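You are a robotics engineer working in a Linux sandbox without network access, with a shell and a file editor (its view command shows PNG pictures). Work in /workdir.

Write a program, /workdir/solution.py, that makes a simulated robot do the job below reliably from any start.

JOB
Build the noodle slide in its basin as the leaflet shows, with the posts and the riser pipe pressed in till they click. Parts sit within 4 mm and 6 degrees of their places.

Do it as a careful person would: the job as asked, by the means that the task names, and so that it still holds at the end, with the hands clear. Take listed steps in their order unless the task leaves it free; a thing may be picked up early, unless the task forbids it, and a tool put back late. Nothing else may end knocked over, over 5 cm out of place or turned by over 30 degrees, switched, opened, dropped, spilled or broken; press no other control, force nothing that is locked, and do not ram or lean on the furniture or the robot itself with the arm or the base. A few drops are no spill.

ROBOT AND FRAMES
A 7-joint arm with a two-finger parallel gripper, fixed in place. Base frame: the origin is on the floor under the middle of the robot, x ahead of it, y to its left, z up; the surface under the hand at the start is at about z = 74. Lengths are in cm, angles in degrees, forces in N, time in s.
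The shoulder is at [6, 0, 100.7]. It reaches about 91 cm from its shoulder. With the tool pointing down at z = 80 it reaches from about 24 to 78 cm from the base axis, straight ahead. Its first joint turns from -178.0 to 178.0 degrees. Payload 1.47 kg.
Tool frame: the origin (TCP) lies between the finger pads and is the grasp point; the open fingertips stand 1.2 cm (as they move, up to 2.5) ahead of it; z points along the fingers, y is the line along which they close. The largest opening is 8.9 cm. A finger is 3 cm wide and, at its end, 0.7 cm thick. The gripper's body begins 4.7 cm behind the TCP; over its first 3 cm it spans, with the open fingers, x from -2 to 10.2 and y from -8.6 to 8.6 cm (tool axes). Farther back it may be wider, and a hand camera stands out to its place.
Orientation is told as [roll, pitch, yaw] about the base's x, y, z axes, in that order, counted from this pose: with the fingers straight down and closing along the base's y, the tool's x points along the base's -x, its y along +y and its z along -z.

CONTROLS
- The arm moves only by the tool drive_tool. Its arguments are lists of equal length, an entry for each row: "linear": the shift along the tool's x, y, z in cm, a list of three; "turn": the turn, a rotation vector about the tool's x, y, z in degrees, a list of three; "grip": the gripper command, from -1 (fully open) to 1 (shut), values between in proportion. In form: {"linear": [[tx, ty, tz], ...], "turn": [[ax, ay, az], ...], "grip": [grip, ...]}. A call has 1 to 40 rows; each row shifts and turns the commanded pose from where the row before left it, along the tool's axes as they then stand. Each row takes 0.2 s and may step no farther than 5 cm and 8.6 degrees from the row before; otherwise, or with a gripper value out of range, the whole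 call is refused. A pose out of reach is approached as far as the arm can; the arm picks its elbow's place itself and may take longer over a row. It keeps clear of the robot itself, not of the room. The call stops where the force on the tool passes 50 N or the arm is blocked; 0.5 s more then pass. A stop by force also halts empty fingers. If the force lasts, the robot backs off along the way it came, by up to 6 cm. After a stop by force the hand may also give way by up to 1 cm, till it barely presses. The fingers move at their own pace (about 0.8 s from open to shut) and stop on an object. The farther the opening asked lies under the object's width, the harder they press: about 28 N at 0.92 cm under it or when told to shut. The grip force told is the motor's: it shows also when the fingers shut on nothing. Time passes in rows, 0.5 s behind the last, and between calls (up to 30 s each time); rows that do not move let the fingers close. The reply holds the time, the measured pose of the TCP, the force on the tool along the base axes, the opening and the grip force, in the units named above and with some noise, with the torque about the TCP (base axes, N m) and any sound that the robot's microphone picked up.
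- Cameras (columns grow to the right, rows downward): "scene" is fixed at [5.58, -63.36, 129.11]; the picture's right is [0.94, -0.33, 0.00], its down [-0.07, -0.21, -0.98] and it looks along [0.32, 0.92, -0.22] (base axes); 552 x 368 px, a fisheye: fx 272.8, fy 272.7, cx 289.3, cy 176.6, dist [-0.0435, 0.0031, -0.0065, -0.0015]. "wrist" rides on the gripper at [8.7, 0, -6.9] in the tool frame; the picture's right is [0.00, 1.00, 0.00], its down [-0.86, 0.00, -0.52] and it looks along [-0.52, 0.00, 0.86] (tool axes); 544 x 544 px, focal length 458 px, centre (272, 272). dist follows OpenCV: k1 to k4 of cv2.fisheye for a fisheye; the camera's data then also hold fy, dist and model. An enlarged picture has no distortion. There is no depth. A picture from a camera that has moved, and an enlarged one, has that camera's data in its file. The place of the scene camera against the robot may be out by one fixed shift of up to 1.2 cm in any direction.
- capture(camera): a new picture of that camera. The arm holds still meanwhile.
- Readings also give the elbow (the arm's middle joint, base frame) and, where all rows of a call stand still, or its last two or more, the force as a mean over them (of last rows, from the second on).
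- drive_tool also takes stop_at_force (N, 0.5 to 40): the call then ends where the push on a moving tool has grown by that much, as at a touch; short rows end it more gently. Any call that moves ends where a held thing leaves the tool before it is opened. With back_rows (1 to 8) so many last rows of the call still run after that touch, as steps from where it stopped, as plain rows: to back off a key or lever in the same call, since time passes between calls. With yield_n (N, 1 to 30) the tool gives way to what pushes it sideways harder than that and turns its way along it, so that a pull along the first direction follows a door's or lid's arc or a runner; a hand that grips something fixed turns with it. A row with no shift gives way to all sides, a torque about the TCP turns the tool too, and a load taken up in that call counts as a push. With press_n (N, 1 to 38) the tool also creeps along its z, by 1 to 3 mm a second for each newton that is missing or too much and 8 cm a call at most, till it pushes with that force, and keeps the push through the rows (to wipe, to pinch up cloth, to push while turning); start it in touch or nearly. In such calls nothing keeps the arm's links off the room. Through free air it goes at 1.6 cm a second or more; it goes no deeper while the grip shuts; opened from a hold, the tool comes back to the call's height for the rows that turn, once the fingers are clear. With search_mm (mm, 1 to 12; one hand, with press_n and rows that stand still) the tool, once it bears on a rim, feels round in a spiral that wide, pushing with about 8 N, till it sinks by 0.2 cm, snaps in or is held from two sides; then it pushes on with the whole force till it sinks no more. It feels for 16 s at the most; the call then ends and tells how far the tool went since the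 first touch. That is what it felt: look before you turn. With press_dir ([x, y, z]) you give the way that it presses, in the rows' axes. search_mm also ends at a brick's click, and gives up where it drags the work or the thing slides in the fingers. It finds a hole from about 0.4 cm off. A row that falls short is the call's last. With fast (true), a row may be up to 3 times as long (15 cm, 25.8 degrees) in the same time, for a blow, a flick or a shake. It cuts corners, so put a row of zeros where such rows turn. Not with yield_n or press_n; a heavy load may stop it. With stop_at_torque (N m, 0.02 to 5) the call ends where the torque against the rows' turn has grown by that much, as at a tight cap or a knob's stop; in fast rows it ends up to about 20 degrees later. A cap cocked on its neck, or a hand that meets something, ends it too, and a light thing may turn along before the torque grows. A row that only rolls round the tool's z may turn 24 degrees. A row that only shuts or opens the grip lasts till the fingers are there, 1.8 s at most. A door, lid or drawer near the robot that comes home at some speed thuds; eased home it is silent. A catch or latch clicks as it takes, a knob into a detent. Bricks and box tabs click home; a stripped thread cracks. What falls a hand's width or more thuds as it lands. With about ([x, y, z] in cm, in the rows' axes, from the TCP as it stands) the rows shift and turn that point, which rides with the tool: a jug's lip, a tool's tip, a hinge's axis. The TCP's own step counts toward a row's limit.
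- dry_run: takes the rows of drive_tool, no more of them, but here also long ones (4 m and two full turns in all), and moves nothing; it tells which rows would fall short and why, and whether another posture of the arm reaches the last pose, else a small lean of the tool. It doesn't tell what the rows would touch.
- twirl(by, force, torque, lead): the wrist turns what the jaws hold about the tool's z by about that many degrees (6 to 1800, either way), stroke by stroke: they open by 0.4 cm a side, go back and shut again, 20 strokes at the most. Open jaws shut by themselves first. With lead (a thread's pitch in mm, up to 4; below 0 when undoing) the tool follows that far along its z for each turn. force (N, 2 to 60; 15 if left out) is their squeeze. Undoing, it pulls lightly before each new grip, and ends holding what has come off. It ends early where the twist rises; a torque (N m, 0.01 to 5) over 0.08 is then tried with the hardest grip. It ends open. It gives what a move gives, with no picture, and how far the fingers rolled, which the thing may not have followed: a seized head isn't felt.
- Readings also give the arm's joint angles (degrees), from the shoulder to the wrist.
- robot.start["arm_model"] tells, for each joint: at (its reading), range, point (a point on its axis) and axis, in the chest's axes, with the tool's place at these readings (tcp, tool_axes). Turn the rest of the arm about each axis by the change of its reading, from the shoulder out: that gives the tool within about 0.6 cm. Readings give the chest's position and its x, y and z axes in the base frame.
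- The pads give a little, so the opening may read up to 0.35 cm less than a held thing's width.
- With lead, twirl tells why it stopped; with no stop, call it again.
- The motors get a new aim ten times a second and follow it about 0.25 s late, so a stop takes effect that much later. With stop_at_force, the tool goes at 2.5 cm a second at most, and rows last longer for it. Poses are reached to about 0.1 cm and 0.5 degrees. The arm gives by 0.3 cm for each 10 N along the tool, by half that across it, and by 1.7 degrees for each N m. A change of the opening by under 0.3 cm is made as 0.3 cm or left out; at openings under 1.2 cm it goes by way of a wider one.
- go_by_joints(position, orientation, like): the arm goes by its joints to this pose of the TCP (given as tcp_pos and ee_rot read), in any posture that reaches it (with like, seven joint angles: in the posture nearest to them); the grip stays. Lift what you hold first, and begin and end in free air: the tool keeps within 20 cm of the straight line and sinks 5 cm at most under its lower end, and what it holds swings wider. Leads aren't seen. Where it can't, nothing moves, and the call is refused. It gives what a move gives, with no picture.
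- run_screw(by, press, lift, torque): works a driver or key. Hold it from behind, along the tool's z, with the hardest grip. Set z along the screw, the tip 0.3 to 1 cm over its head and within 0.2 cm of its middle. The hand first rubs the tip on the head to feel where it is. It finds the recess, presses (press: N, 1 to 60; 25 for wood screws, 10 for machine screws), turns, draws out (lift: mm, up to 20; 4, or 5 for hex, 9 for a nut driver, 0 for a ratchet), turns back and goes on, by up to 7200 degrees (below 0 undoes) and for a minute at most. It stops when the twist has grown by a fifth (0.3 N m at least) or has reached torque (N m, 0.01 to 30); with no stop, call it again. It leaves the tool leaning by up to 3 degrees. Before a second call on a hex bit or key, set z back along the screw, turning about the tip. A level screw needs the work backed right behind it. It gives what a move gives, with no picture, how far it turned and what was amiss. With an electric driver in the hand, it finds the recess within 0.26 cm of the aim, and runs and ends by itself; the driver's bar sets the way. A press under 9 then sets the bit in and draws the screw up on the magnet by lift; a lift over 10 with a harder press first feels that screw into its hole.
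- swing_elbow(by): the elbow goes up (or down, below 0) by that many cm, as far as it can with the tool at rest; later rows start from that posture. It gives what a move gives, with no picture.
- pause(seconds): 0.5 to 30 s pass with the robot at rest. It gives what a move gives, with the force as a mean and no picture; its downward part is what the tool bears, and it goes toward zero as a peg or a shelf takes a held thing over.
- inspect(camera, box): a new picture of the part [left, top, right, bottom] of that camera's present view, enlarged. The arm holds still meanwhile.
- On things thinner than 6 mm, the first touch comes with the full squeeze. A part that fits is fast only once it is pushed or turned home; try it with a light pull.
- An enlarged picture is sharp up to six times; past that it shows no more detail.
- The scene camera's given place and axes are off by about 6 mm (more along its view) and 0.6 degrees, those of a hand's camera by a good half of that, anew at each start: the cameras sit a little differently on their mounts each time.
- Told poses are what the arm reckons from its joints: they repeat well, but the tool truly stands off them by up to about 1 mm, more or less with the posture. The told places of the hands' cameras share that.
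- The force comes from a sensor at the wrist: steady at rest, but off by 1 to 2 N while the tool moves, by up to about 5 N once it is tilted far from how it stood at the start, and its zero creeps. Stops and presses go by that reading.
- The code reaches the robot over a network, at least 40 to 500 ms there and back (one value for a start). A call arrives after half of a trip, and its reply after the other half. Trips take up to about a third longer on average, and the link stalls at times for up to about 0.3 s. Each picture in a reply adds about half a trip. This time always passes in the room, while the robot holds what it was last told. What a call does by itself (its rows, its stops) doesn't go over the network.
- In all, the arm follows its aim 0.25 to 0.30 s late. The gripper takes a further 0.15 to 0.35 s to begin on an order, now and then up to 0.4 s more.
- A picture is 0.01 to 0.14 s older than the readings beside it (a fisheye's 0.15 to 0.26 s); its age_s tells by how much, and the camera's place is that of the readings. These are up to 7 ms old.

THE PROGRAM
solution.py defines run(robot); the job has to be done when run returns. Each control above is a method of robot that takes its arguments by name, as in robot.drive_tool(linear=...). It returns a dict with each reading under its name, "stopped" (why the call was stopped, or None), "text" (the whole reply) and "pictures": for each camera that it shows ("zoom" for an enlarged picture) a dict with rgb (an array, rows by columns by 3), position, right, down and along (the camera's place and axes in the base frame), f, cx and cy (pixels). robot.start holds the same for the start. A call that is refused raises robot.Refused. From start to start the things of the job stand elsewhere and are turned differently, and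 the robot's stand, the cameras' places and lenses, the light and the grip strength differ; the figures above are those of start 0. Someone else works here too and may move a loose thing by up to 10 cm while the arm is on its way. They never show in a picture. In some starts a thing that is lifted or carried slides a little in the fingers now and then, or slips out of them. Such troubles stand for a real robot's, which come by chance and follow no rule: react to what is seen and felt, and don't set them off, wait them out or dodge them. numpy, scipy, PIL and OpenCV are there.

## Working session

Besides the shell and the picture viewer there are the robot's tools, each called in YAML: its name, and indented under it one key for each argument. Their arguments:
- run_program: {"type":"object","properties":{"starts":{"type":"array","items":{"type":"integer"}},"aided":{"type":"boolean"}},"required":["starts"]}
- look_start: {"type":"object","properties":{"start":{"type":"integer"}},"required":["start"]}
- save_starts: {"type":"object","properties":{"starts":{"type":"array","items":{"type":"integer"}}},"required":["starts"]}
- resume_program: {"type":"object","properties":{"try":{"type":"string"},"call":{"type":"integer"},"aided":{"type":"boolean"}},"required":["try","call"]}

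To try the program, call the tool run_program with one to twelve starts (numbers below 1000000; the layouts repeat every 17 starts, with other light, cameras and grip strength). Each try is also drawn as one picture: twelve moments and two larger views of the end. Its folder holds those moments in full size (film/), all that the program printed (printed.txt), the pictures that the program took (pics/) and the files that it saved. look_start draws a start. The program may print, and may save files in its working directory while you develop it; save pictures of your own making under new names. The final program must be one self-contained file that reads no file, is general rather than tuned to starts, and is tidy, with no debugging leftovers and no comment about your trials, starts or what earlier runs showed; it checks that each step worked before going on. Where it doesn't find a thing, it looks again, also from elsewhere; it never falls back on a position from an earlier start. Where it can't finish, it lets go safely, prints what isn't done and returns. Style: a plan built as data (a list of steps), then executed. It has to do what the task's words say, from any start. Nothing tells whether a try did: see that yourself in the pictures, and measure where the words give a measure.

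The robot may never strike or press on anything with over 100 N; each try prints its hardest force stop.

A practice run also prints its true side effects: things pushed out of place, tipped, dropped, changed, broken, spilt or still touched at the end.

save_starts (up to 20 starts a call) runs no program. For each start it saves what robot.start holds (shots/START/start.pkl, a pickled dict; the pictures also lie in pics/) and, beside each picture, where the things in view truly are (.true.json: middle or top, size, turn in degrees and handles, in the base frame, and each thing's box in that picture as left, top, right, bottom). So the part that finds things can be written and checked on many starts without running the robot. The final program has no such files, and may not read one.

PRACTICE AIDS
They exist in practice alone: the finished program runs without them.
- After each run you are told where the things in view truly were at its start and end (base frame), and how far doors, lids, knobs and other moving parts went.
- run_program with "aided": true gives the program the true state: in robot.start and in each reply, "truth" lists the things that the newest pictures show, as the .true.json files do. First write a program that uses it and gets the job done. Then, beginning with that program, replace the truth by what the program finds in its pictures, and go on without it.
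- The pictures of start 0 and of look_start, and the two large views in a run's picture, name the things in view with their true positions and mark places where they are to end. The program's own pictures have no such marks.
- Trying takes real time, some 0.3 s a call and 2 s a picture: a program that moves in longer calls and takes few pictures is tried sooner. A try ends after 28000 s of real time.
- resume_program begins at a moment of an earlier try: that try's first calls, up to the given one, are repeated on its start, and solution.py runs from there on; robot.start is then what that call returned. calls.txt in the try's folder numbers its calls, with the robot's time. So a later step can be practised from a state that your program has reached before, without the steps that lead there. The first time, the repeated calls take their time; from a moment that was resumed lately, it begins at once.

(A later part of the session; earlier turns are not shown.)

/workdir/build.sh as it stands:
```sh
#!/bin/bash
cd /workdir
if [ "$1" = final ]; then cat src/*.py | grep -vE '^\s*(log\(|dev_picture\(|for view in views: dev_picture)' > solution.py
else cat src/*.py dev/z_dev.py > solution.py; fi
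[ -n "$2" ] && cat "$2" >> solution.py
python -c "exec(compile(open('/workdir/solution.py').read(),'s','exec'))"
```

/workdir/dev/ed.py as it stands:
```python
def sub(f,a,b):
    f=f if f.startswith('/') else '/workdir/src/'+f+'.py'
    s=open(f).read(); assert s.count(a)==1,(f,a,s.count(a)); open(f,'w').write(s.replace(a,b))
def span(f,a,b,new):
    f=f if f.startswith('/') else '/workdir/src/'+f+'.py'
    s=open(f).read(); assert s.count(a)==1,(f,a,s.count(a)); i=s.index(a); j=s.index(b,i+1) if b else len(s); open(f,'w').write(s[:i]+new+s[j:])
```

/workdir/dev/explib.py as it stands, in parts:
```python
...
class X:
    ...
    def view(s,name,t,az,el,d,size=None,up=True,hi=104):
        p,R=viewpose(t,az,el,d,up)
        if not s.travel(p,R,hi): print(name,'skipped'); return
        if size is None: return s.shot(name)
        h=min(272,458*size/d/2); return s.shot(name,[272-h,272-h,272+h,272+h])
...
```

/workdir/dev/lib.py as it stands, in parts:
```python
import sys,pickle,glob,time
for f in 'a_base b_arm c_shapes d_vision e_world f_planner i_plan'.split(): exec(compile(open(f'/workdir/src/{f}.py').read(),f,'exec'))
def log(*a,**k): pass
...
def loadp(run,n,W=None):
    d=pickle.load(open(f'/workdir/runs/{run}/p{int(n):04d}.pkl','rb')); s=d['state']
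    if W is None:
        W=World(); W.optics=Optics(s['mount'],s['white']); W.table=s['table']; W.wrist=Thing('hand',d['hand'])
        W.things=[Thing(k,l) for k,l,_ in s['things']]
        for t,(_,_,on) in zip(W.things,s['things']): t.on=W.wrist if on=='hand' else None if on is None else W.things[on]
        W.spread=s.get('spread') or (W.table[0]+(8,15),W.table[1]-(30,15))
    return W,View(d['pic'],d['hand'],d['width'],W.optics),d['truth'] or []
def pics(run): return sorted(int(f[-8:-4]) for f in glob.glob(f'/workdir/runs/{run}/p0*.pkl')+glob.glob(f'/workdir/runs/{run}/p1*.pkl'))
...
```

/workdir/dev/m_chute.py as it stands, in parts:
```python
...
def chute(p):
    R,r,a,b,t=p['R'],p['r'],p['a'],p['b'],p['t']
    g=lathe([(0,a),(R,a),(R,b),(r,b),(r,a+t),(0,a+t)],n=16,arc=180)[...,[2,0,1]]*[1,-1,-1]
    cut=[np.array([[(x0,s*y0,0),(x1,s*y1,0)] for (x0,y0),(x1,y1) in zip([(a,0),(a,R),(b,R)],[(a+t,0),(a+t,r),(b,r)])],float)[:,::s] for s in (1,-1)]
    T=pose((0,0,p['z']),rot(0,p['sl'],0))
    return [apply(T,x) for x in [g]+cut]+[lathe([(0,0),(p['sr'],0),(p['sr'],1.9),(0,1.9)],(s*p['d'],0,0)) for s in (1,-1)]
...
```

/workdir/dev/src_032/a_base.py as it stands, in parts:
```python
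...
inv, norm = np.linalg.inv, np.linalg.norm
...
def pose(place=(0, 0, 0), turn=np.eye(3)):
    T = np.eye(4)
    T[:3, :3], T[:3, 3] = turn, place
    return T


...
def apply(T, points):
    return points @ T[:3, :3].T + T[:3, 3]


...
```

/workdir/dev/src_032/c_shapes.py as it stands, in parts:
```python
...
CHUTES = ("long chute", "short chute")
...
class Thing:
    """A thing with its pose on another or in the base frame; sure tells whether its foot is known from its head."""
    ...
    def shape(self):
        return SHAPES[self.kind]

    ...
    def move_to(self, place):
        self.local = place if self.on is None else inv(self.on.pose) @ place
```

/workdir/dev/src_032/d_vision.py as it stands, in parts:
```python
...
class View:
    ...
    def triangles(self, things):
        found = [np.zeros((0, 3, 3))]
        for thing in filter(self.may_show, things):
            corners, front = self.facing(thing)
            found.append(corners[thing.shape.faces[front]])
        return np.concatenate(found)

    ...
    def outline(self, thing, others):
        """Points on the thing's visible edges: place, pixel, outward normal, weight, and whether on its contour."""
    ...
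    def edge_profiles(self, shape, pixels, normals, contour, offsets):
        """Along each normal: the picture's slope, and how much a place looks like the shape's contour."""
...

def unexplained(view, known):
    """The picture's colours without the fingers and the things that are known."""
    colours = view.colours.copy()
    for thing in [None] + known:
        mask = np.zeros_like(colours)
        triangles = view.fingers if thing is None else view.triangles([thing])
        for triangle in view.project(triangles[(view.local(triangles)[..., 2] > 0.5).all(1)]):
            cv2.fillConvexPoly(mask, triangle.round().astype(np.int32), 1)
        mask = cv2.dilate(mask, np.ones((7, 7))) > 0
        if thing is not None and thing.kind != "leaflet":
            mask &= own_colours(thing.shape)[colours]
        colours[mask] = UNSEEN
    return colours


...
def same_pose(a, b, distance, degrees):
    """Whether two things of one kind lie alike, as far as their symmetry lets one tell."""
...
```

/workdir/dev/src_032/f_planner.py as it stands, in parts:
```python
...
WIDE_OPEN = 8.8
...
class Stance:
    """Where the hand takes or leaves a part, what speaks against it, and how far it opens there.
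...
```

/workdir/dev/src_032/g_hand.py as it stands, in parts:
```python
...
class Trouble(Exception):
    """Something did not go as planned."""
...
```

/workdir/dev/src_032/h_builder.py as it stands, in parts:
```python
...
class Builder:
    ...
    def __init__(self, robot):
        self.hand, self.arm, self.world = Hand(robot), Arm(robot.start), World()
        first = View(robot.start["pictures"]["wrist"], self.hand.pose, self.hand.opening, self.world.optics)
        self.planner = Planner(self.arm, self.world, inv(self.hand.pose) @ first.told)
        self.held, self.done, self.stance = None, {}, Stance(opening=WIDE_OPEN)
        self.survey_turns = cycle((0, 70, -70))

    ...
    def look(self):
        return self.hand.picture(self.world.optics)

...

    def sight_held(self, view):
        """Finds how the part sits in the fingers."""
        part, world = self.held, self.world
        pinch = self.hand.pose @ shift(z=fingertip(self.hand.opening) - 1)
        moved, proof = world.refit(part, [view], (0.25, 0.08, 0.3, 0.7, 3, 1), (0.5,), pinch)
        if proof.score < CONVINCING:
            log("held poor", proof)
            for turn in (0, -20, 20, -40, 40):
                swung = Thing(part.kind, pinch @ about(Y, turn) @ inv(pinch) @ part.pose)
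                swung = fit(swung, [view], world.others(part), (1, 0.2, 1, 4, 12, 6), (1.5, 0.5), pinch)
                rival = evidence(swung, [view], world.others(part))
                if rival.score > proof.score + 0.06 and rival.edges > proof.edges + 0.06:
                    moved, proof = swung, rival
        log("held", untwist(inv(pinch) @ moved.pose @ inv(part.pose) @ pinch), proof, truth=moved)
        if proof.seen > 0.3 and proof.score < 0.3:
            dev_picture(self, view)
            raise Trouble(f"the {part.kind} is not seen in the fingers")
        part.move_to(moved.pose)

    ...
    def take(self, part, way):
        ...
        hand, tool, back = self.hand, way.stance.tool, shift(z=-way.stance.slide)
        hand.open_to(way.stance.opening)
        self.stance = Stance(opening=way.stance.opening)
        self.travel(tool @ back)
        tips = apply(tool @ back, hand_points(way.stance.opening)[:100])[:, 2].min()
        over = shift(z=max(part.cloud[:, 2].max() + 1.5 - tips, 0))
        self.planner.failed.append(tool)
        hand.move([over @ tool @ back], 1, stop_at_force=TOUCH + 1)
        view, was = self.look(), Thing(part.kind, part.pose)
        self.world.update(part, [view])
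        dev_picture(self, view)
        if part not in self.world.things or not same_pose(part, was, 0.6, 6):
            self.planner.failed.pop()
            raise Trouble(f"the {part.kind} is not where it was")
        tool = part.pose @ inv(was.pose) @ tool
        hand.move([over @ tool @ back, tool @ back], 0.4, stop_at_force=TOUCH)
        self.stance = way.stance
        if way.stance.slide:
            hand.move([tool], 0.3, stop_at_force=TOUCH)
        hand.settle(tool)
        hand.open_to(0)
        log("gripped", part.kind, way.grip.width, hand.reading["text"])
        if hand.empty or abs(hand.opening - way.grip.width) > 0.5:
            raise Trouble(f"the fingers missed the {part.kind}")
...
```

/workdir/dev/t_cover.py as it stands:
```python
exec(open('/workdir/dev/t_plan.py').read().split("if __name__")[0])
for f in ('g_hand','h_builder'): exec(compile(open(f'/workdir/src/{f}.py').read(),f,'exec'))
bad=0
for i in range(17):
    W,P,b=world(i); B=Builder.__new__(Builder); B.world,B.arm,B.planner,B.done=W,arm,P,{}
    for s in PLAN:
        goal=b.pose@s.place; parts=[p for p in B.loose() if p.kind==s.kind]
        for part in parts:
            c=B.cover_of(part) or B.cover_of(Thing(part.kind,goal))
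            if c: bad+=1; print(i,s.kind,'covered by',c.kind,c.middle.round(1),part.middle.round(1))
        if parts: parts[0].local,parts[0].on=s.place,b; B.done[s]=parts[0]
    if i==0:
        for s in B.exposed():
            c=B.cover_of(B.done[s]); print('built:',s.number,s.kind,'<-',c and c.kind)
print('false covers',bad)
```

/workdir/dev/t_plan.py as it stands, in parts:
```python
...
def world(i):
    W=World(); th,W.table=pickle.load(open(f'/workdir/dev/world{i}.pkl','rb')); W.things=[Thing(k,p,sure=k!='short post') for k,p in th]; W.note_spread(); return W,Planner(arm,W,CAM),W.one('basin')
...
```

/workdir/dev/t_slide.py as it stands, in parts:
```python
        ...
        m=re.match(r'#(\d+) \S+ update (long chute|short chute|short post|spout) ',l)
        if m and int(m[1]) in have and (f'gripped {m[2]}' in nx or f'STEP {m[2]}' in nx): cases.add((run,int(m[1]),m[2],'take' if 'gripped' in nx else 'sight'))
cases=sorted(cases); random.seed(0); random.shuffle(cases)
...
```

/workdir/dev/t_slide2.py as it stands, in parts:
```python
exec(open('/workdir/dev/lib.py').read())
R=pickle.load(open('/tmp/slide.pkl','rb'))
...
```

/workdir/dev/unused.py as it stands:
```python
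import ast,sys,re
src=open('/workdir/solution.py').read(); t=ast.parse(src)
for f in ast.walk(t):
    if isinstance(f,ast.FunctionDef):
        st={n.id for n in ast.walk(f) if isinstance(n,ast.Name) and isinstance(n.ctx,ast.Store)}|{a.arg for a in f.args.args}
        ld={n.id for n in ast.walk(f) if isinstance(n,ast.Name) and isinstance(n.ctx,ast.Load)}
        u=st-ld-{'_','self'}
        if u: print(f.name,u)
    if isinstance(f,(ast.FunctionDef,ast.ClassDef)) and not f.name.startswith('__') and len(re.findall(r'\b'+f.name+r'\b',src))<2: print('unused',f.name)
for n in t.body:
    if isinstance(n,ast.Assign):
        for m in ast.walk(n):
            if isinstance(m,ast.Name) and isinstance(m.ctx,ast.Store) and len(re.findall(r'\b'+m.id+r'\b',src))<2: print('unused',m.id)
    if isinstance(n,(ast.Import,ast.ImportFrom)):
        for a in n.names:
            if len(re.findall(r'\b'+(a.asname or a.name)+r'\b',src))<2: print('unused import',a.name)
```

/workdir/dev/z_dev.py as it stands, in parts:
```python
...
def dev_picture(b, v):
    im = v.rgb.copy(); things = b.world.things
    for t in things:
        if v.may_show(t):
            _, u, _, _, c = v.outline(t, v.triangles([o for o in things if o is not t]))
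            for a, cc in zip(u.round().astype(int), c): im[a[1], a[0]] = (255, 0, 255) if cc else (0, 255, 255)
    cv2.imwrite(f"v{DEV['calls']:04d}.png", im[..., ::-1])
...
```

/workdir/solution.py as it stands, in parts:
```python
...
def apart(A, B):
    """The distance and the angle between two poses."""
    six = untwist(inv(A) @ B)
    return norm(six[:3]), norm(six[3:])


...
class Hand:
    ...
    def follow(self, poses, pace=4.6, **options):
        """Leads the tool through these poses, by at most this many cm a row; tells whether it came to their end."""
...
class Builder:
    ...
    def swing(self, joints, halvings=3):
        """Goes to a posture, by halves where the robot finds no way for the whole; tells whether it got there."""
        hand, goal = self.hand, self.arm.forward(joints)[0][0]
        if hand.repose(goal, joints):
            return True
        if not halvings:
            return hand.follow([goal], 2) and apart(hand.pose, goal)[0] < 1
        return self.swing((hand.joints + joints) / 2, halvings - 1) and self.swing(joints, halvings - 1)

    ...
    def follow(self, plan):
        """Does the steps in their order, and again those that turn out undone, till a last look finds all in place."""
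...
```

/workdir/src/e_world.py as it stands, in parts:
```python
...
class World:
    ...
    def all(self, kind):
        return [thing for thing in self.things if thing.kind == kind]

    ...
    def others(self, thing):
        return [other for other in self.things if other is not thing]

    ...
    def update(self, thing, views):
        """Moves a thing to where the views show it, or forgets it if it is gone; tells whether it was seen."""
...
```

```bash
cd /workdir && PYTHONPATH=dev python - <<'EOF'
from ed import *
sub('d_vision','''def unexplained(view, known):''','''def ends_show(chute, view, others):
    """Whether the picture has a chute's ends where they should be."""
    points, pixels, normals, weight, contour = view.outline(chute, view.triangles(others))
    ends = contour & (abs(apply(inv(chute.pose), points)[:, 0]) > chute.shape.high[0] - 0.25)
    if not ends.any():
        return False
    border = view.edge_profiles(chute.shape, pixels, normals, contour, np.arange(-4, 4.1))[1].max(1)
    return np.average(border, weights=weight * ends) > 0.2


def unexplained(view, known):''')
EOF
cat > dev/t_slide3.py <<'EOF'
exec(open('/workdir/dev/lib.py').read())
import re,random
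from multiprocessing import Pool
from collections import Counter
cases=set()
for f in sorted(glob.glob('/workdir/runs/0[23]*_*/log.txt')):
    run=f.split('/')[-2]; have=set(pics(run)); L=open(f).read().split('\n')
    for l,nx in zip(L,L[1:]):
        m=re.match(r'#(\d+) \S+ update (long chute|short chute) ',l)
        if m and int(m[1]) in have and f'gripped {m[2]}' in nx: cases.add((run,int(m[1]),m[2]))
cases=sorted(cases); print(len(cases))
def ends(thing,view,others,r=4):
    points, pixels, normals, weight, contour = view.outline(thing, view.triangles(others))
    weight=weight*contour*(abs(apply(inv(thing.pose), points)[:, 0]) > thing.shape.high[0] - 0.25)
    if not weight.any(): return 0,0
    border = view.edge_profiles(thing.shape, pixels, normals, contour, np.arange(-r, r+.1))[1].max(1)
    return border@weight/max(weight.sum(),1e-6),weight.sum()
def job(c):
    run,n,kind=c; out=[]; r=np.random.default_rng(n)
    for d in (0,r.uniform(1.2,3)*r.choice([-1,1]),r.uniform(3,10)*r.choice([-1,1])):
        W,V,T=loadp(run,n)
        t=min([t for t in W.all(kind) if t.on is None or t.on.kind=='basin'],key=lambda t:norm((t.middle-V.hand[:3,3])[:2])); m0=t.middle
        axis=t.pose[:3,0]*[1,1,0]; axis/=norm(axis)
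        t.move_to(pose(d*axis+(d!=0)*r.uniform(-1,1)*np.cross(Z,axis)*0.5)@t.pose); was=Thing(kind,t.pose)
        seen=W.update(t,[V]); e,w=ends(t,V,W.others(t))
        moved=t not in W.things or not same_pose(t,was,0.6,6)
        out.append((c,d,round(t.tilt),moved,bool(ends_show(t,V,W.others(t))),round(e,2),round(w)))
    return out
with Pool(2) as p: R=sum(p.map(job,cases,1),[])
print(Counter((r[1]!=0,'moved' if r[3] else 'passes' if r[4] else 'ends') for r in R))
for r in R:
    if r[1]==0 and (r[3] or r[5]<0.33) or r[1]!=0 and not r[3] and r[5]>0.15: print(r)
EOF
time OMP_NUM_THREADS=1 python dev/t_slide3.py
```

```text
159
Counter({(np.True_, 'moved'): 159, (False, 'passes'): 156, (np.True_, 'ends'): 136, (np.True_, 'passes'): 23, (False, 'ends'): 3})
(('020_start11', 584, 'long chute'), np.float64(7.7384664691536145), 0, False, True, np.float64(0.2), 40)
(('020_start14', 599, 'long chute'), np.float64(8.103842636393702), 0, False, True, np.float64(0.21), 49)
(('020_start16', 533, 'long chute'), np.float64(9.307784601722853), 0, False, True, np.float64(0.24), 45)
(('021_start8', 601, 'long chute'), 0, 0, False, True, np.float64(0.32), 68)
(('021_start9', 563, 'long chute'), np.float64(8.888750573348844), 0, False, False, np.float64(0.16), 30)
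(('025_start11', 440, 'short chute'), np.float64(2.9570583219723057), 1, False, True, np.float64(0.23), 25)
(('025_start11', 537, 'long chute'), np.float64(5.250619890210778), 1, False, False, np.float64(0.16), 39)
(('025_start14', 573, 'long chute'), np.float64(8.7088658568166), 0, False, True, np.float64(0.22), 48)
(('025_start16', 501, 'long chute'), np.float64(5.93237951238255), 0, False, False, np.float64(0.2), 47)
(('025_start16', 579, 'long chute'), np.float64(3.9211177137922806), 0, False, False, np.float64(0.16), 48)
(('025_start3', 314, 'long chute'), np.float64(8.264318291311923), 0, False, False, np.float64(0.16), 29)
(('025_start3', 407, 'short chute'), 0, 77, False, False, 0, 0)
(('025_start3', 437, 'short chute'), np.float64(5.854737127718321), 78, False, True, np.float64(0.73), 13)
(('025_start3', 510, 'long chute'), np.float64(-2.229765391272619), 79, False, False, np.float64(0.2), 28)
(('025_start3', 537, 'long chute'), 0, 78, False, True, np.float64(0.29), 46)
(('025_start6', 453, 'short chute'), np.float64(-6.19069651215737), 0, False, False, np.float64(0.19), 35)
(('029_start0', 538, 'long chute'), np.float64(8.933430355274286), 0, False, True, np.float64(0.26), 18)
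(('029_start0', 595, 'long chute'), np.float64(9.811464615010149), 0, False, True, np.float64(0.21), 23)
(('029_start0', 628, 'long chute'), 0, 77, False, False, 0, 0)
(('029_start0', 628, 'long chute'), np.float64(2.9577316557324806), 77, False, True, np.float64(0.42), 10)
(('029_start0', 755, 'long chute'), np.float64(6.040215982020591), 0, False, False, np.float64(0.19), 40)
(('029_start10', 621, 'long chute'), 0, 176, False, False, np.float64(0.12), 36)
(('029_start10', 684, 'long chute'), np.float64(6.103719207103847), 0, False, False, np.float64(0.2), 48)
(('029_start10', 740, 'short chute'), np.float64(-1.694318030244298), 0, False, True, np.float64(0.26), 39)
(('029_start13', 660, 'long chute'), np.float64(6.105024187493079), 79, False, True, np.float64(0.74), 11)
(('029_start13', 774, 'long chute'), np.float64(-1.6381279061531915), 78, False, False, np.float64(0.19), 30)
(('029_start13', 774, 'long chute'), np.float64(8.551507889189157), 78, False, True, np.float64(0.85), 2)
(('029_start13', 835, 'long chute'), 0, 78, False, True, np.float64(0.23), 43)
(('029_start13', 835, 'long chute'), np.float64(-2.739908977841094), 78, False, True, np.float64(0.72), 11)
(('029_start13', 863, 'long chute'), 0, 0, False, True, np.float64(0.32), 66)
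(('029_start13', 863, 'long chute'), np.float64(7.119963901969673), 0, False, True, np.float64(0.22), 46)
(('029_start13', 890, 'long chute'), np.float64(5.243291060263601), 0, False, False, np.float64(0.2), 47)
(('029_start15', 683, 'long chute'), np.float64(8.303059153080202), 0, False, True, np.float64(0.3), 13)
(('029_start15', 781, 'long chute'), np.float64(2.0179372643982907), 78, False, False, np.float64(0.16), 36)
(('029_start4', 553, 'long chute'), np.float64(5.175143553583361), 0, False, True, np.float64(0.25), 20)
(('029_start5', 561, 'long chute'), np.float64(3.8232772543489295), 0, False, False, np.float64(0.16), 19)
(('029_start5', 588, 'long chute'), np.float64(2.9972238634277675), 78, False, True, np.float64(0.21), 19)
(('029_start5', 654, 'long chute'), 0, 79, False, True, np.float64(0.27), 44)
(('031_start33', 585, 'long chute'), np.float64(6.514647469601326), 0, False, True, np.float64(0.21), 47)
(('031_start34', 415, 'long chute'), np.float64(8.857104290688243), 0, False, True, np.float64(0.24), 20)
(('031_start34', 472, 'long chute'), np.float64(-2.170333868102646), 0, False, True, np.float64(0.22), 31)
(('031_start34', 472, 'long chute'), np.float64(-8.560478309514519), 0, False, True, np.float64(0.21), 20)
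(('033_start35', 677, 'long chute'), np.float64(7.724396876877082), 0, False, True, np.float64(0.23), 47)
(('033_start39', 668, 'long chute'), np.float64(8.455229369973583), 0, False, True, np.float64(0.22), 45)
real	1m56.508s
user	3m45.097s
sys	0m3.394s
```

```bash
cd /workdir && PYTHONPATH=dev python - <<'EOF'
from ed import *
sub('d_vision','weights=weight * ends) > 0.2','weights=weight * ends) > 0.25')
sub('h_builder','''        self.held, self.done, self.stance = None, {}, Stance(opening=WIDE_OPEN)
''','''        self.held, self.doubted, self.done, self.stance = None, None, {}, Stance(opening=WIDE_OPEN)
''')
sub('h_builder','''        view, was = self.look(), Thing(part.kind, part.pose)
        self.world.update(part, [view])
        dev_picture(self, view)
        if part not in self.world.things or not same_pose(part, was, 0.6, 6):
            self.planner.failed.pop()
            raise Trouble(f"the {part.kind} is not where it was")
        tool = part.pose @ inv(was.pose) @ tool
''','''        tool = self.sight_again(part) @ tool
''')
sub('h_builder','''    def sight_held(self, view):''','''    def sight_again(self, part):
        """Makes sure that a part is still there just before it is gripped; gives the small change of its pose."""
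        view, was = self.look(), Thing(part.kind, part.pose)
        self.world.update(part, [view])
        dev_picture(self, view)
        slid = part.kind in CHUTES and part is not self.doubted and not ends_show(part, view, self.world.others(part))
        if slid or part not in self.world.things or not same_pose(part, was, 0.6, 6):
            self.doubted = part
            raise Trouble(f"the {part.kind} is not where it was")
        return part.pose @ inv(was.pose)

    def sight_held(self, view):''')
EOF
diff -r src dev/src_032; grep -h "no clear way" -B6 -A3 runs/033_start35/log.txt | cut -c1-260 | head -40; cat dev/x_drop.py; cat dev/z_dev.py
```

```text
diff -r src/d_vision.py dev/src_032/d_vision.py
299,308d298
< def ends_show(chute, view, others):
<     """Whether the picture has a chute's ends where they should be."""
<     points, pixels, normals, weight, contour = view.outline(chute, view.triangles(others))
<     ends = contour & (abs(apply(inv(chute.pose), points)[:, 0]) > chute.shape.high[0] - 0.25)
<     if not ends.any():
<         return False
<     border = view.edge_profiles(chute.shape, pixels, normals, contour, np.arange(-4, 4.1))[1].max(1)
<     return np.average(border, weights=weight * ends) > 0.25
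< 
< 
diff -r src/e_world.py dev/src_032/e_world.py
156,162d155
<     def slid(self, thing, moved, views):
<         """The pose along a lying thing's length that the views bear out best: its long edges don't tell."""
<         length = moved.pose[:3, 2 if thing.kind in RODS else 0] * [1, 1, 0]
<         places = [pose(by * length) @ moved.pose for by in np.arange(-10.5, 11, 0.7)]
<         proofs = [evidence(Thing(thing.kind, place), views, self.others(thing)) for place in places]
<         return places[np.argmax([proof.score * (proof.seen > 0.35) for proof in proofs])]
< 
169,171d161
<         if thing.kind in CHUTES or thing.kind in RODS and thing.tilt > 60:
<             rival = self.refit(thing, views, freedom, (1.2, 0.5), start=self.slid(thing, moved, views))
<             moved, proof = rival if rival[1].score > proof.score + 0.04 else (moved, proof)
diff -r src/h_builder.py dev/src_032/h_builder.py
18c18
<         self.held, self.doubted, self.done, self.stance = None, None, {}, Stance(opening=WIDE_OPEN)
---
>         self.held, self.done, self.stance = None, {}, Stance(opening=WIDE_OPEN)
172,182d171
<     def sight_again(self, part):
<         """Makes sure that a part is still there just before it is gripped; gives the small change of its pose."""
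<         view, was = self.look(), Thing(part.kind, part.pose)
<         self.world.update(part, [view])
<         dev_picture(self, view)
<         slid = part.kind in CHUTES and part is not self.doubted and not ends_show(part, view, self.world.others(part))
<         if slid or part not in self.world.things or not same_pose(part, was, 0.6, 6):
<             self.doubted = part
<             raise Trouble(f"the {part.kind} is not where it was")
<         return part.pose @ inv(was.pose)
< 
247c236,242
<         tool = self.sight_again(part) @ tool
---
>         view, was = self.look(), Thing(part.kind, part.pose)
>         self.world.update(part, [view])
>         dev_picture(self, view)
>         if part not in self.world.things or not same_pose(part, was, 0.6, 6):
>             self.planner.failed.pop()
>             raise Trouble(f"the {part.kind} is not where it was")
>         tool = part.pose @ inv(was.pose) @ tool
#329 740s refused go_by_joints it found no way there; nothing moved (-55.9 -42.7 -1.5 170.5 31.6 62.1 57) (-55.95 -44.45 -1.6 170.55 31.6 62.15 56.9) (25.69 -12.33 88.23)
#330 740s refused go_by_joints it found no way there; nothing moved (-55.9 -42.7 -1.5 170.5 31.6 62.1 57) (-55.92 -43.58 -1.55 170.52 31.6 62.12 56.95) (25.6 -12.18 87.92)
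#332 743s refused go_by_joints it found no way there; nothing moved (-55.9 -43.5 -1.8 170.9 31.8 62.1 56.7) (-55.95 -44.45 -1.6 170.55 31.6 62.15 56.9) (25.69 -12.33 88.23)
#334 744s refused go_by_joints it found no way there; nothing moved (-55.9 -43.3 -1.9 170.8 31.8 62.1 56.6) (-56 -46.2 -1.7 170.6 31.6 62.2 56.8) (25.87 -12.62 88.86)
#335 744s refused go_by_joints it found no way there; nothing moved (-55.9 -43.3 -1.9 170.8 31.8 62.1 56.6) (-55.95 -44.75 -1.8 170.7 31.7 62.15 56.7) (25.7 -12.33 88.28)
#337 747s refused go_by_joints it found no way there; nothing moved (-55.9 -43.3 -1.9 170.8 31.8 62.1 56.6) (-56 -46.2 -1.7 170.6 31.6 62.2 56.8) (25.87 -12.62 88.86)
#338 748s TROUBLE there is no clear way F: [0.6, 0.2, -0.8] | w: 1.99 | out of reach, approached as far as the arm can: row 1 (row 1: the arm would meet the robot's body; short by 1.3 cm and 3.0 degrees)
#356 786s match short post (34.65 -24.12 75) 90.00 [s1.0 c0.92 e0.88 k1.00] TRUE-EST (0.05 -0.08 0) tilt 90
#356 786s match short post (34.65 -24.12 75.01) 89.94 [s1.0 c0.94 e0.88 k1.00] TRUE-EST (0.05 -0.08 -0.01) tilt 90
#356 786s check dish (-0.11 -0.02 0.08 0 0.41 0.07) [s0.8 c0.70 e0.69 k0.71] [s0.9 c0.69 e0.76 k0.73] TRUE-EST (0 0.07 0.1) tilt 0

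# ---- stress test: the fingers open on purpose soon after a lift
_travel, _take = Builder.travel, Builder.take
DROP = dict(rng=None, now=False, seen=[])
def take(self, part, way):
    _take(self, part, way)
    DROP['rng'] = DROP['rng'] or np.random.default_rng(int(abs(self.hand.robot.start['pictures']['wrist']['rgb'].sum())))
    key = len(self.done)
    DROP['now'] = key not in DROP['seen'] and DROP['rng'].random() < CHANCE.get(part.kind, 0)
    DROP['seen'].append(key)
def travel(self, goal, all_the_way=False):
    if self.held and DROP['now']:
        DROP['now'] = False; hand = self.hand; far = DROP['rng'].uniform(0, 20)
        points = np.r_[hand_points(round(hand.opening, 1)), apply(self.held.local, self.held.shape.cloud)]
        clear = self.planner.overhead(hand.pose, points, self.planner.terrain(self.held))[0]
        up = min(far, clear[2, 3] - hand.pose[2, 3]); hand.follow([shift(z=up) @ hand.pose])
        way = (goal - hand.pose)[:3, 3] * [1, 1, 0]; way *= min((far - up) / 2, 7) / norm(way)
        log('DROP', self.held.kind, up + 3.5, norm(way))
        hand.open_to(hand.opening + 0.5) if norm(way) < 1 else None
        hand.grip = 1 - 2 * min(hand.opening + 1.0, 8.8) / 8.89
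        try: hand.follow([pose(way + 1e-3) @ hand.pose], 2); hand.call('pause', seconds=1); hand.open_to(0)
        except Trouble: pass
        raise Trouble('dropped on purpose')
    _travel(self, goal, all_the_way)
Builder.take, Builder.travel = take, travel
_follow = Builder.follow
def follow(self, plan):
    self.world_skip = []
    for k, step in enumerate(plan):
        if step.kind not in CHANCE: continue
        for attempt in range(ATTEMPTS):
            try: self.advance(step)
            except Trouble as trouble:
                log("TROUBLE", str(trouble), self.hand.reading["text"]); self.recover()
            if step in self.done: break
        else:
            log('GAVE UP', step.kind); print('GAVE UP', step.kind)
            if step.kind in self.world.missing(): COUNTS[step.kind] -= 1
            if step.kind == 'pump' or step.kind == 'screen': CHANCE.pop('riser', 0)
Builder.follow = follow

# ---- development only
import pickle, traceback, time
DEBUG = False
NAMES={'noodle basin':'basin','noodle strainer':'strainer','pump screen':'screen','water pump':'pump','relish dish':'dish','pump spout':'spout','riser pipe':'riser'}
DEV = dict(n=0, calls=0, b=None, t0=time.time())
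def _s(x):
    if isinstance(x, Evidence): return f'[s{x.seen:.1f} c{x.colour:.2f} e{x.edges:.2f} k{x.contour:.2f}]'
    if isinstance(x, (float, np.floating)): return f'{x:.2f}'
    if isinstance(x, np.ndarray): return '('+' '.join(f'{v+0:g}' for v in x.round(2).ravel())+')'
    if isinstance(x, str) and 'tcp_pos' in x:
        return ' | '.join(l for l in x.split('\n') if not l.startswith(('tcp_pos','ee_rot','joint','elbow','chest','t:','gripper_force','ft_torque'))).replace('the force on the tool changed by as much as was asked; the commanded pose now lies on the row\'s line, as far along as the tool got','touch').replace('gripper_width','w').replace('ft_force','F')
    return str(x)
def log(*a, truth=None, when=True):
    if not when: return
    b = DEV['b']; s = ' '.join(map(_s, a))
    if truth is not None and DEV.get('truth'):
        c = [o for o in DEV['truth'] if NAMES.get(o['name'], o['name']) == truth.kind]
        if c:
            o = min(c, key=lambda o: norm(o['centre'] - truth.middle))
            s += f" TRUE-EST {_s(o['centre'] - truth.middle)} tilt {o['tilt']}" + (f" dyaw {wrap(o['yaw'] - heading(truth.pose[:3, 0])):.1f}" if truth.kind not in ROUND else '')
    open('log.txt', 'a').write(f"#{DEV['calls']} {b.hand.reading['t']:.0f}s {s}\n")
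def dev_picture(b, v):
    im = v.rgb.copy(); things = b.world.things
    for t in things:
        if v.may_show(t):
            _, u, _, _, c = v.outline(t, v.triangles([o for o in things if o is not t]))
            for a, cc in zip(u.round().astype(int), c): im[a[1], a[0]] = (255, 0, 255) if cc else (0, 255, 255)
    cv2.imwrite(f"v{DEV['calls']:04d}.png", im[..., ::-1])
def dev_state(b):
    w = b.world; index = {id(t): i for i, t in enumerate(w.things)}
    return dict(things=[(t.kind, t.local.copy(), 'hand' if t.on is b.hand else index.get(id(t.on))) for t in w.things], table=w.table, spread=w.spread, mount=w.optics.mount, white=w.optics.white, sure=[t.sure for t in w.things], done={PLAN.index(s): index.get(id(t)) for s, t in b.done.items()})
class _Counting:
    def __init__(s, r): s.r = r; s.start = r.start; s.Refused = r.Refused
    def __getattr__(s, k):
        def f(**kw):
            DEV['calls'] += 1
            try: r = getattr(s.r, k)(**kw)
            except s.Refused as e:
                log("refused", k, str(e)[:200], DEV['b'].hand.joints, *(np.array(kw[j]) for j in ("like", "position") if j in kw)); raise
            DEV['truth'] = r.get('truth') or DEV.get('truth')
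            if k == 'capture' and r.get('truth'): DEV.setdefault('truths', []).append(r['truth'])
            if k == 'capture' and DEV['b']:
                pickle.dump(dict(pic=r['pictures']['wrist'], hand=DEV['b'].hand.pose, width=DEV['b'].hand.opening, keys=list(r), truth=r.get('truth'), state=dev_state(DEV['b'])), open(f"p{DEV['calls']:04d}.pkl", 'wb'))
            return r
        return f
_init = Builder.__init__
def _init2(self, robot): _init(self, robot); DEV['b'] = self
Builder.__init__ = _init2
def verify():
    T = [o for t in DEV['truths'][::-1] for o in t]; name = lambda o: NAMES.get(o['name'], o['name'])
    o = next(o for o in T if name(o) == 'basin'); B = shift(*o['centre'][:2], TABLE) @ about(Z, o['yaw']); out = []; worst = [0, 0]
    for s in PLAN:
        t = Thing(s.kind, B @ s.place); o = next((o for o in T if name(o) == s.kind and norm(o['centre'] - t.middle) < 2.5), None)
        if o is None: out += [s.kind + ' MISSING'] * (s.kind not in RODS); continue
        d = norm(o['centre'] - t.middle); a = max(o['tilt'], 0 if s.kind in ROUND else abs(wrap(o['yaw'] - heading(t.pose[:3, 0]))))
        worst = [max(worst[0], d), max(worst[1], a)]
        if d > 0.25 or a > 3: out.append(f"{s.kind} {_s(o['centre'] - t.middle)} {a:.0f}deg")
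    log('VERIFY', f'worst {worst[0]:.2f} cm {worst[1]:.1f} deg', *out); print('VERIFY', f'{worst[0]:.2f} cm {worst[1]:.1f} deg', *out)
_run = run
def run(robot):
    try: _run(_Counting(robot))
    except Exception:
        log(traceback.format_exc()); print(traceback.format_exc()[-120:])
    if DEV.get('truths'): verify()
    log('END', round(time.time() - DEV['t0']), 'cpu', round(time.process_time()), 'MB', __import__('resource').getrusage(0).ru_maxrss // 1000)
```

```bash
cd /workdir && sed -n '326,346p' runs/033_start35/calls.txt | cut -c1-260; grep -l "would meet the robot" runs/0[23]*/log.txt; grep -h "refused" runs/03*/log.txt | wc -l; grep -c "refused" runs/03*/log.txt
```

```text
326 748.4 s drive_tool
327 750.8 s pause
328 752.0 s drive_tool
329 754.0 s go_by_joints
330 755.8 s go_by_joints
331 763.7 s drive_tool
332 765.6 s drive_tool
333 767.9 s drive_tool
334 771.5 s drive_tool
335 773.3 s drive_tool
336 776.0 s go_by_joints
337 777.3 s drive_tool
338 777.8 s capture
339 780.6 s go_by_joints
340 781.9 s drive_tool
341 782.3 s capture
342 785.2 s go_by_joints
343 786.4 s drive_tool
344 786.9 s capture
345 793.0 s go_by_joints
346 794.2 s drive_tool
runs/033_start35/log.txt
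34
runs/030_start23/log.txt:1
runs/030_start24/log.txt:0
runs/030_start25/log.txt:0
runs/030_start26/log.txt:1
runs/030_start27/log.txt:0
runs/030_start28/log.txt:1
runs/031_start29/log.txt:1
runs/031_start30/log.txt:10
runs/031_start31/log.txt:0
runs/031_start32/log.txt:3
runs/031_start33/log.txt:4
runs/031_start34/log.txt:0
runs/033_start35/log.txt:12
runs/033_start38/log.txt:1
runs/033_start39/log.txt:0
```

```bash
cd /workdir && grep -H "refused" runs/03*/log.txt | sed 's/refused go_by_joints it found no way there; nothing moved//' | cut -c6-200; sed -n '/^#31[0-9] /,/^#329/p' runs/033_start35/log.txt | cut -c1-200 | head
```

```text
030_start23/log.txt:#126 211s  (8 7.2 -2.2 127.4 74.2 -37.1 -44.9) (20.39 29.47 -1.05 86.97 24.26 27.95 -49.42) (74.95 26.49 100.05)
030_start26/log.txt:#160 293s  (-1.7 3.6 4 126.6 66.3 9.4 -1.7) (18.69 -13.08 0 162.06 84.08 -39.58 -27.29) (43.2 -10.07 94.07)
030_start28/log.txt:#90 177s  (-48.2 11.2 -2.1 128.1 -48.6 13.4 23.5) (-63.17 -8.88 0 168.05 -82.12 -39.56 25.39) (37.67 -15.25 89.01)
031_start29/log.txt:#237 442s  (-7.2 4.1 -1.6 148 86.2 -58.2 -9.4) (18.05 0.92 -0.5 128.24 31.32 8.74 -24.19) (62.86 15.91 100.65)
031_start30/log.txt:#199 366s  (-14.8 -37.7 0.1 162 0.1 55.6 18.9) (-22.05 -49.27 0 167.8 -0.01 61.46 81.57) (26.97 -8.49 89.56)
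031_start30/log.txt:#201 368s  (-18.8 -43.6 0.2 165 0.4 58.5 49.9) (-22.05 -49.27 0 167.8 -0.01 61.46 81.57) (26.97 -8.49 89.56)
031_start30/log.txt:#203 370s  (-20.6 -46.8 0.3 166.7 0.4 59.9 65.7) (-22.05 -49.27 0 167.8 -0.01 61.46 81.57) (26.97 -8.49 89.56)
031_start30/log.txt:#205 371s  (-21.3 -48.4 0.2 167.4 0.2 60.7 73.9) (-22.05 -49.27 0 167.8 -0.01 61.46 81.57) (26.97 -8.49 89.56)
031_start30/log.txt:#219 410s  (-39.5 -32.1 -1.8 165.2 28.3 65.1 46.2) (-39.5 -44.1 -1.8 165.2 28.3 65.1 46.2) (29.34 -7.83 91.14)
031_start30/log.txt:#221 411s  (-39.5 -38.2 -1.8 165.2 28.2 65.2 46.2) (-39.5 -44.1 -1.8 165.2 28.3 65.1 46.2) (29.34 -7.83 91.14)
031_start30/log.txt:#223 413s  (-39.5 -40.9 -1.6 165 28.2 65.3 46.5) (-39.5 -44.1 -1.8 165.2 28.3 65.1 46.2) (29.34 -7.83 91.14)
031_start30/log.txt:#224 413s  (-39.5 -40.9 -1.6 165 28.2 65.3 46.5) (-39.5 -42.5 -1.7 165.1 28.25 65.2 46.35) (29.14 -7.65 90.55)
031_start30/log.txt:#226 414s  (-45.4 -42.6 3.9 164.9 32 67 43) (-39.5 -44.1 -1.8 165.2 28.3 65.1 46.2) (29.34 -7.83 91.14)
031_start30/log.txt:#289 560s  (-17.6 6.1 3.3 125.5 -54.7 8.6 -4.2) (-73.07 21.01 0 124.47 -87.12 -56.06 26.19) (43.15 -37.23 96.88)
031_start32/log.txt:#242 416s  (-46 5.1 2.7 133.3 -64.4 -13.4 -9.1) (0.17 2.59 -0.8 118.77 -42.77 32.94 -20.15) (64.32 -5.42 101.2)
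031_start32/log.txt:#278 505s  (16.2 0.6 -16.5 120.3 -44.2 32.1 -21.3) (-44.47 3.49 0.87 133.34 -67.82 -13.79 -6.47) (54.24 -28.98 97.24)
031_start32/log.txt:#313 573s  (-52.7 4.8 -5.9 138.3 -40.4 7.9 -14.8) (-82.9 5.53 0 162.5 -67.88 -60.01 -0.04) (33.24 -30.06 93.82)
031_start33/log.txt:#216 347s  (-10.3 14 -3.7 137.2 87.5 -35.4 -38.8) (-0.74 -29.68 0 165.38 79.35 30.94 66.53) (42.28 5.59 90.91)
031_start33/log.txt:#217 347s  (-10.3 14 -3.7 137.2 87.5 -35.4 -38.8) (-5.52 -7.84 -1.85 151.29 83.43 -2.23 13.86) (47.67 -13.91 88.51)
031_start33/log.txt:#220 349s  (-8.3 -7.8 1 151.1 84.8 -2 12.8) (-0.74 -29.68 0 165.38 79.35 30.94 66.53) (42.28 5.59 90.91)
031_start33/log.txt:#623 1093s  (44.1 48.2 2 46 -2.2 55.5 -101.4) (24.17 28.84 0.47 71.66 6.57 56.58 -18.18) (69.28 30.99 105.56)
033_start35/log.txt:#200 440s  (-44.2 -1.8 -18.9 141.2 -36.4 11.5 5.6) (-92.95 3.01 0 155.56 -68.33 -56.11 10.14) (27.02 -38.86 97.03)
033_start35/log.txt:#321 734s  (-56 -40.2 -1.7 170.6 31.6 62.2 56.8) (-56 -46.2 -1.7 170.6 31.6 62.2 56.8) (25.87 -12.62 88.86)
033_start35/log.txt:#322 734s  (-56 -40.2 -1.7 170.6 31.6 62.2 56.8) (-56 -43.2 -1.7 170.6 31.6 62.2 56.8) (25.5 -12.08 87.75)
033_start35/log.txt:#324 737s  (-56 -41.6 -1.8 170.6 31.7 62.2 56.7) (-56 -43.2 -1.7 170.6 31.6 62.2 56.8) (25.5 -12.08 87.75)
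033_start35/log.txt:#326 738s  (-56 -42.3 -1.7 170.5 31.5 62.3 56.9) (-56 -43.2 -1.7 170.6 31.6 62.2 56.8) (25.5 -12.08 87.75)
033_start35/log.txt:#328 740s  (-55.9 -42.7 -1.5 170.5 31.6 62.1 57) (-56 -46.2 -1.7 170.6 31.6 62.2 56.8) (25.87 -12.62 88.86)
033_start35/log.txt:#329 740s  (-55.9 -42.7 -1.5 170.5 31.6 62.1 57) (-55.95 -44.45 -1.6 170.55 31.6 62.15 56.9) (25.69 -12.33 88.23)
033_start35/log.txt:#330 740s  (-55.9 -42.7 -1.5 170.5 31.6 62.1 57) (-55.92 -43.58 -1.55 170.52 31.6 62.12 56.95) (25.6 -12.18 87.92)
033_start35/log.txt:#332 743s  (-55.9 -43.5 -1.8 170.9 31.8 62.1 56.7) (-55.95 -44.45 -1.6 170.55 31.6 62.15 56.9) (25.69 -12.33 88.23)
033_start35/log.txt:#334 744s  (-55.9 -43.3 -1.9 170.8 31.8 62.1 56.6) (-56 -46.2 -1.7 170.6 31.6 62.2 56.8) (25.87 -12.62 88.86)
033_start35/log.txt:#335 744s  (-55.9 -43.3 -1.9 170.8 31.8 62.1 56.6) (-55.95 -44.75 -1.8 170.7 31.7 62.15 56.7) (25.7 -12.33 88.28)
033_start35/log.txt:#337 747s  (-55.9 -43.3 -1.9 170.8 31.8 62.1 56.6) (-56 -46.2 -1.7 170.6 31.6 62.2 56.8) (25.87 -12.62 88.86)
033_start38/log.txt:#211 355s  (-50.8 -6.3 -4.3 151.7 -43.3 8.2 4.2) (-88.27 5.01 0 163.88 -87.74 -60.03 -1.04) (31.87 -23.31 91.87)
#310 695s update short post (-0.02 -0.03 -0.1) [s0.9 c0.94 e0.87 k1.00] TRUE-EST (0.07 0.02 0.1) tilt 90
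#310 695s STEP short post 17.69 2.00 30 stage 0
#314 723s update short post (-0.1 -0.08 0) [s1.0 c0.96 e0.65 k0.93] TRUE-EST (0.17 0.11 -0.01) tilt 90
#318 731s gripped short post 2.00 F: [1.1, -0.2, -0.9] | mean force: [0.8, -0.13, -0.95] | w: 1.99
#321 734s refused go_by_joints it found no way there; nothing moved (-56 -40.2 -1.7 170.6 31.6 62.2 56.8) (-56 -46.2 -1.7 170.6 31.6 62.2 56.8) (25.87 -12.62 88.86)
#322 734s refused go_by_joints it found no way there; nothing moved (-56 -40.2 -1.7 170.6 31.6 62.2 56.8) (-56 -43.2 -1.7 170.6 31.6 62.2 56.8) (25.5 -12.08 87.75)
#324 737s refused go_by_joints it found no way there; nothing moved (-56 -41.6 -1.8 170.6 31.7 62.2 56.7) (-56 -43.2 -1.7 170.6 31.6 62.2 56.8) (25.5 -12.08 87.75)
#326 738s refused go_by_joints it found no way there; nothing moved (-56 -42.3 -1.7 170.5 31.5 62.3 56.9) (-56 -43.2 -1.7 170.6 31.6 62.2 56.8) (25.5 -12.08 87.75)
#328 740s refused go_by_joints it found no way there; nothing moved (-55.9 -42.7 -1.5 170.5 31.6 62.1 57) (-56 -46.2 -1.7 170.6 31.6 62.2 56.8) (25.87 -12.62 88.86)
#329 740s refused go_by_joints it found no way there; nothing moved (-55.9 -42.7 -1.5 170.5 31.6 62.1 57) (-55.95 -44.45 -1.6 170.55 31.6 62.15 56.9) (25.69 -12.33 88.23)
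```

```bash
cd /workdir && PYTHONPATH=dev python - <<'EOF'
from ed import *
sub('h_builder','return hand.follow([goal], 2) and apart(hand.pose, goal)[0] < 1','return hand.follow([goal], 2) and apart(hand.pose, goal)[0] < 2')
EOF
./build.sh && (OMP_NUM_THREADS=1 python dev/t_cover.py 2>&1 | tail -4); ./build.sh final && python dev/unused.py; awk 'length>120' solution.py; python -m pyflakes solution.py 2>&1 | head; df -h /workdir | tail -1; ./build.sh
```

```text
built: 9 short chute <- spout
built: 10 long chute <- spout
built: 11 spout <- None
false covers 0
unused run
python3.13: No module named pyflakes
/dev/vda        252G   16G   66G  19% /
```

```bash
cd /workdir && ./build.sh final && wc -l solution.py && grep -nE "log\(|dev_picture|DEV|open\(|pickle" solution.py; cp solution.py dev/final_034.py; cp -r src dev/src_034; cat dev/measure.py
```

```text
1973 solution.py
368:    """The nearest colour for each log(R/G), log(B/G) from -1.28 in steps of 0.01."""
376:    logs = np.log(rgb + 4.0)
"""usage: python dev/measure.py < text with 'truly, at the end' lines"""
import re
exec(open('/workdir/dev/lib.py').read())
for line in sys.stdin:
    items=[(NAMES.get(n.strip(),n.strip()),np.array(eval(m)),float(t)) for n,m,t in re.findall(r'([a-z ]+) middle (\[.*?\]), turned (\S+) deg',line)]
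    if not items: continue
    _,m,t=next(i for i in items if i[0]=='basin'); best=None
    for dy in np.linspace(-.5,.5,11):
        B=shift(*m[:2],TABLE)@about(Z,t+dy); rows=[]
        for k,c,yaw in items:
            if k=='basin': continue
            g=min((Thing(k,B@s.place) for s in PLAN if s.kind==k),key=lambda g:norm(g.middle-c))
            rows.append((norm(g.middle-c),0 if k in ROUND else abs(wrap(yaw-heading(g.pose[:3,0]))),k))
        if best is None or sum(r[0]**2 for r in rows)<sum(r[0]**2 for r in best): best=rows
    print(line[:3],len(best),'parts; worst %.2f cm (%s), %.0f deg'%(max(best)[0],max(best)[2],max(r[1] for r in best)))
```

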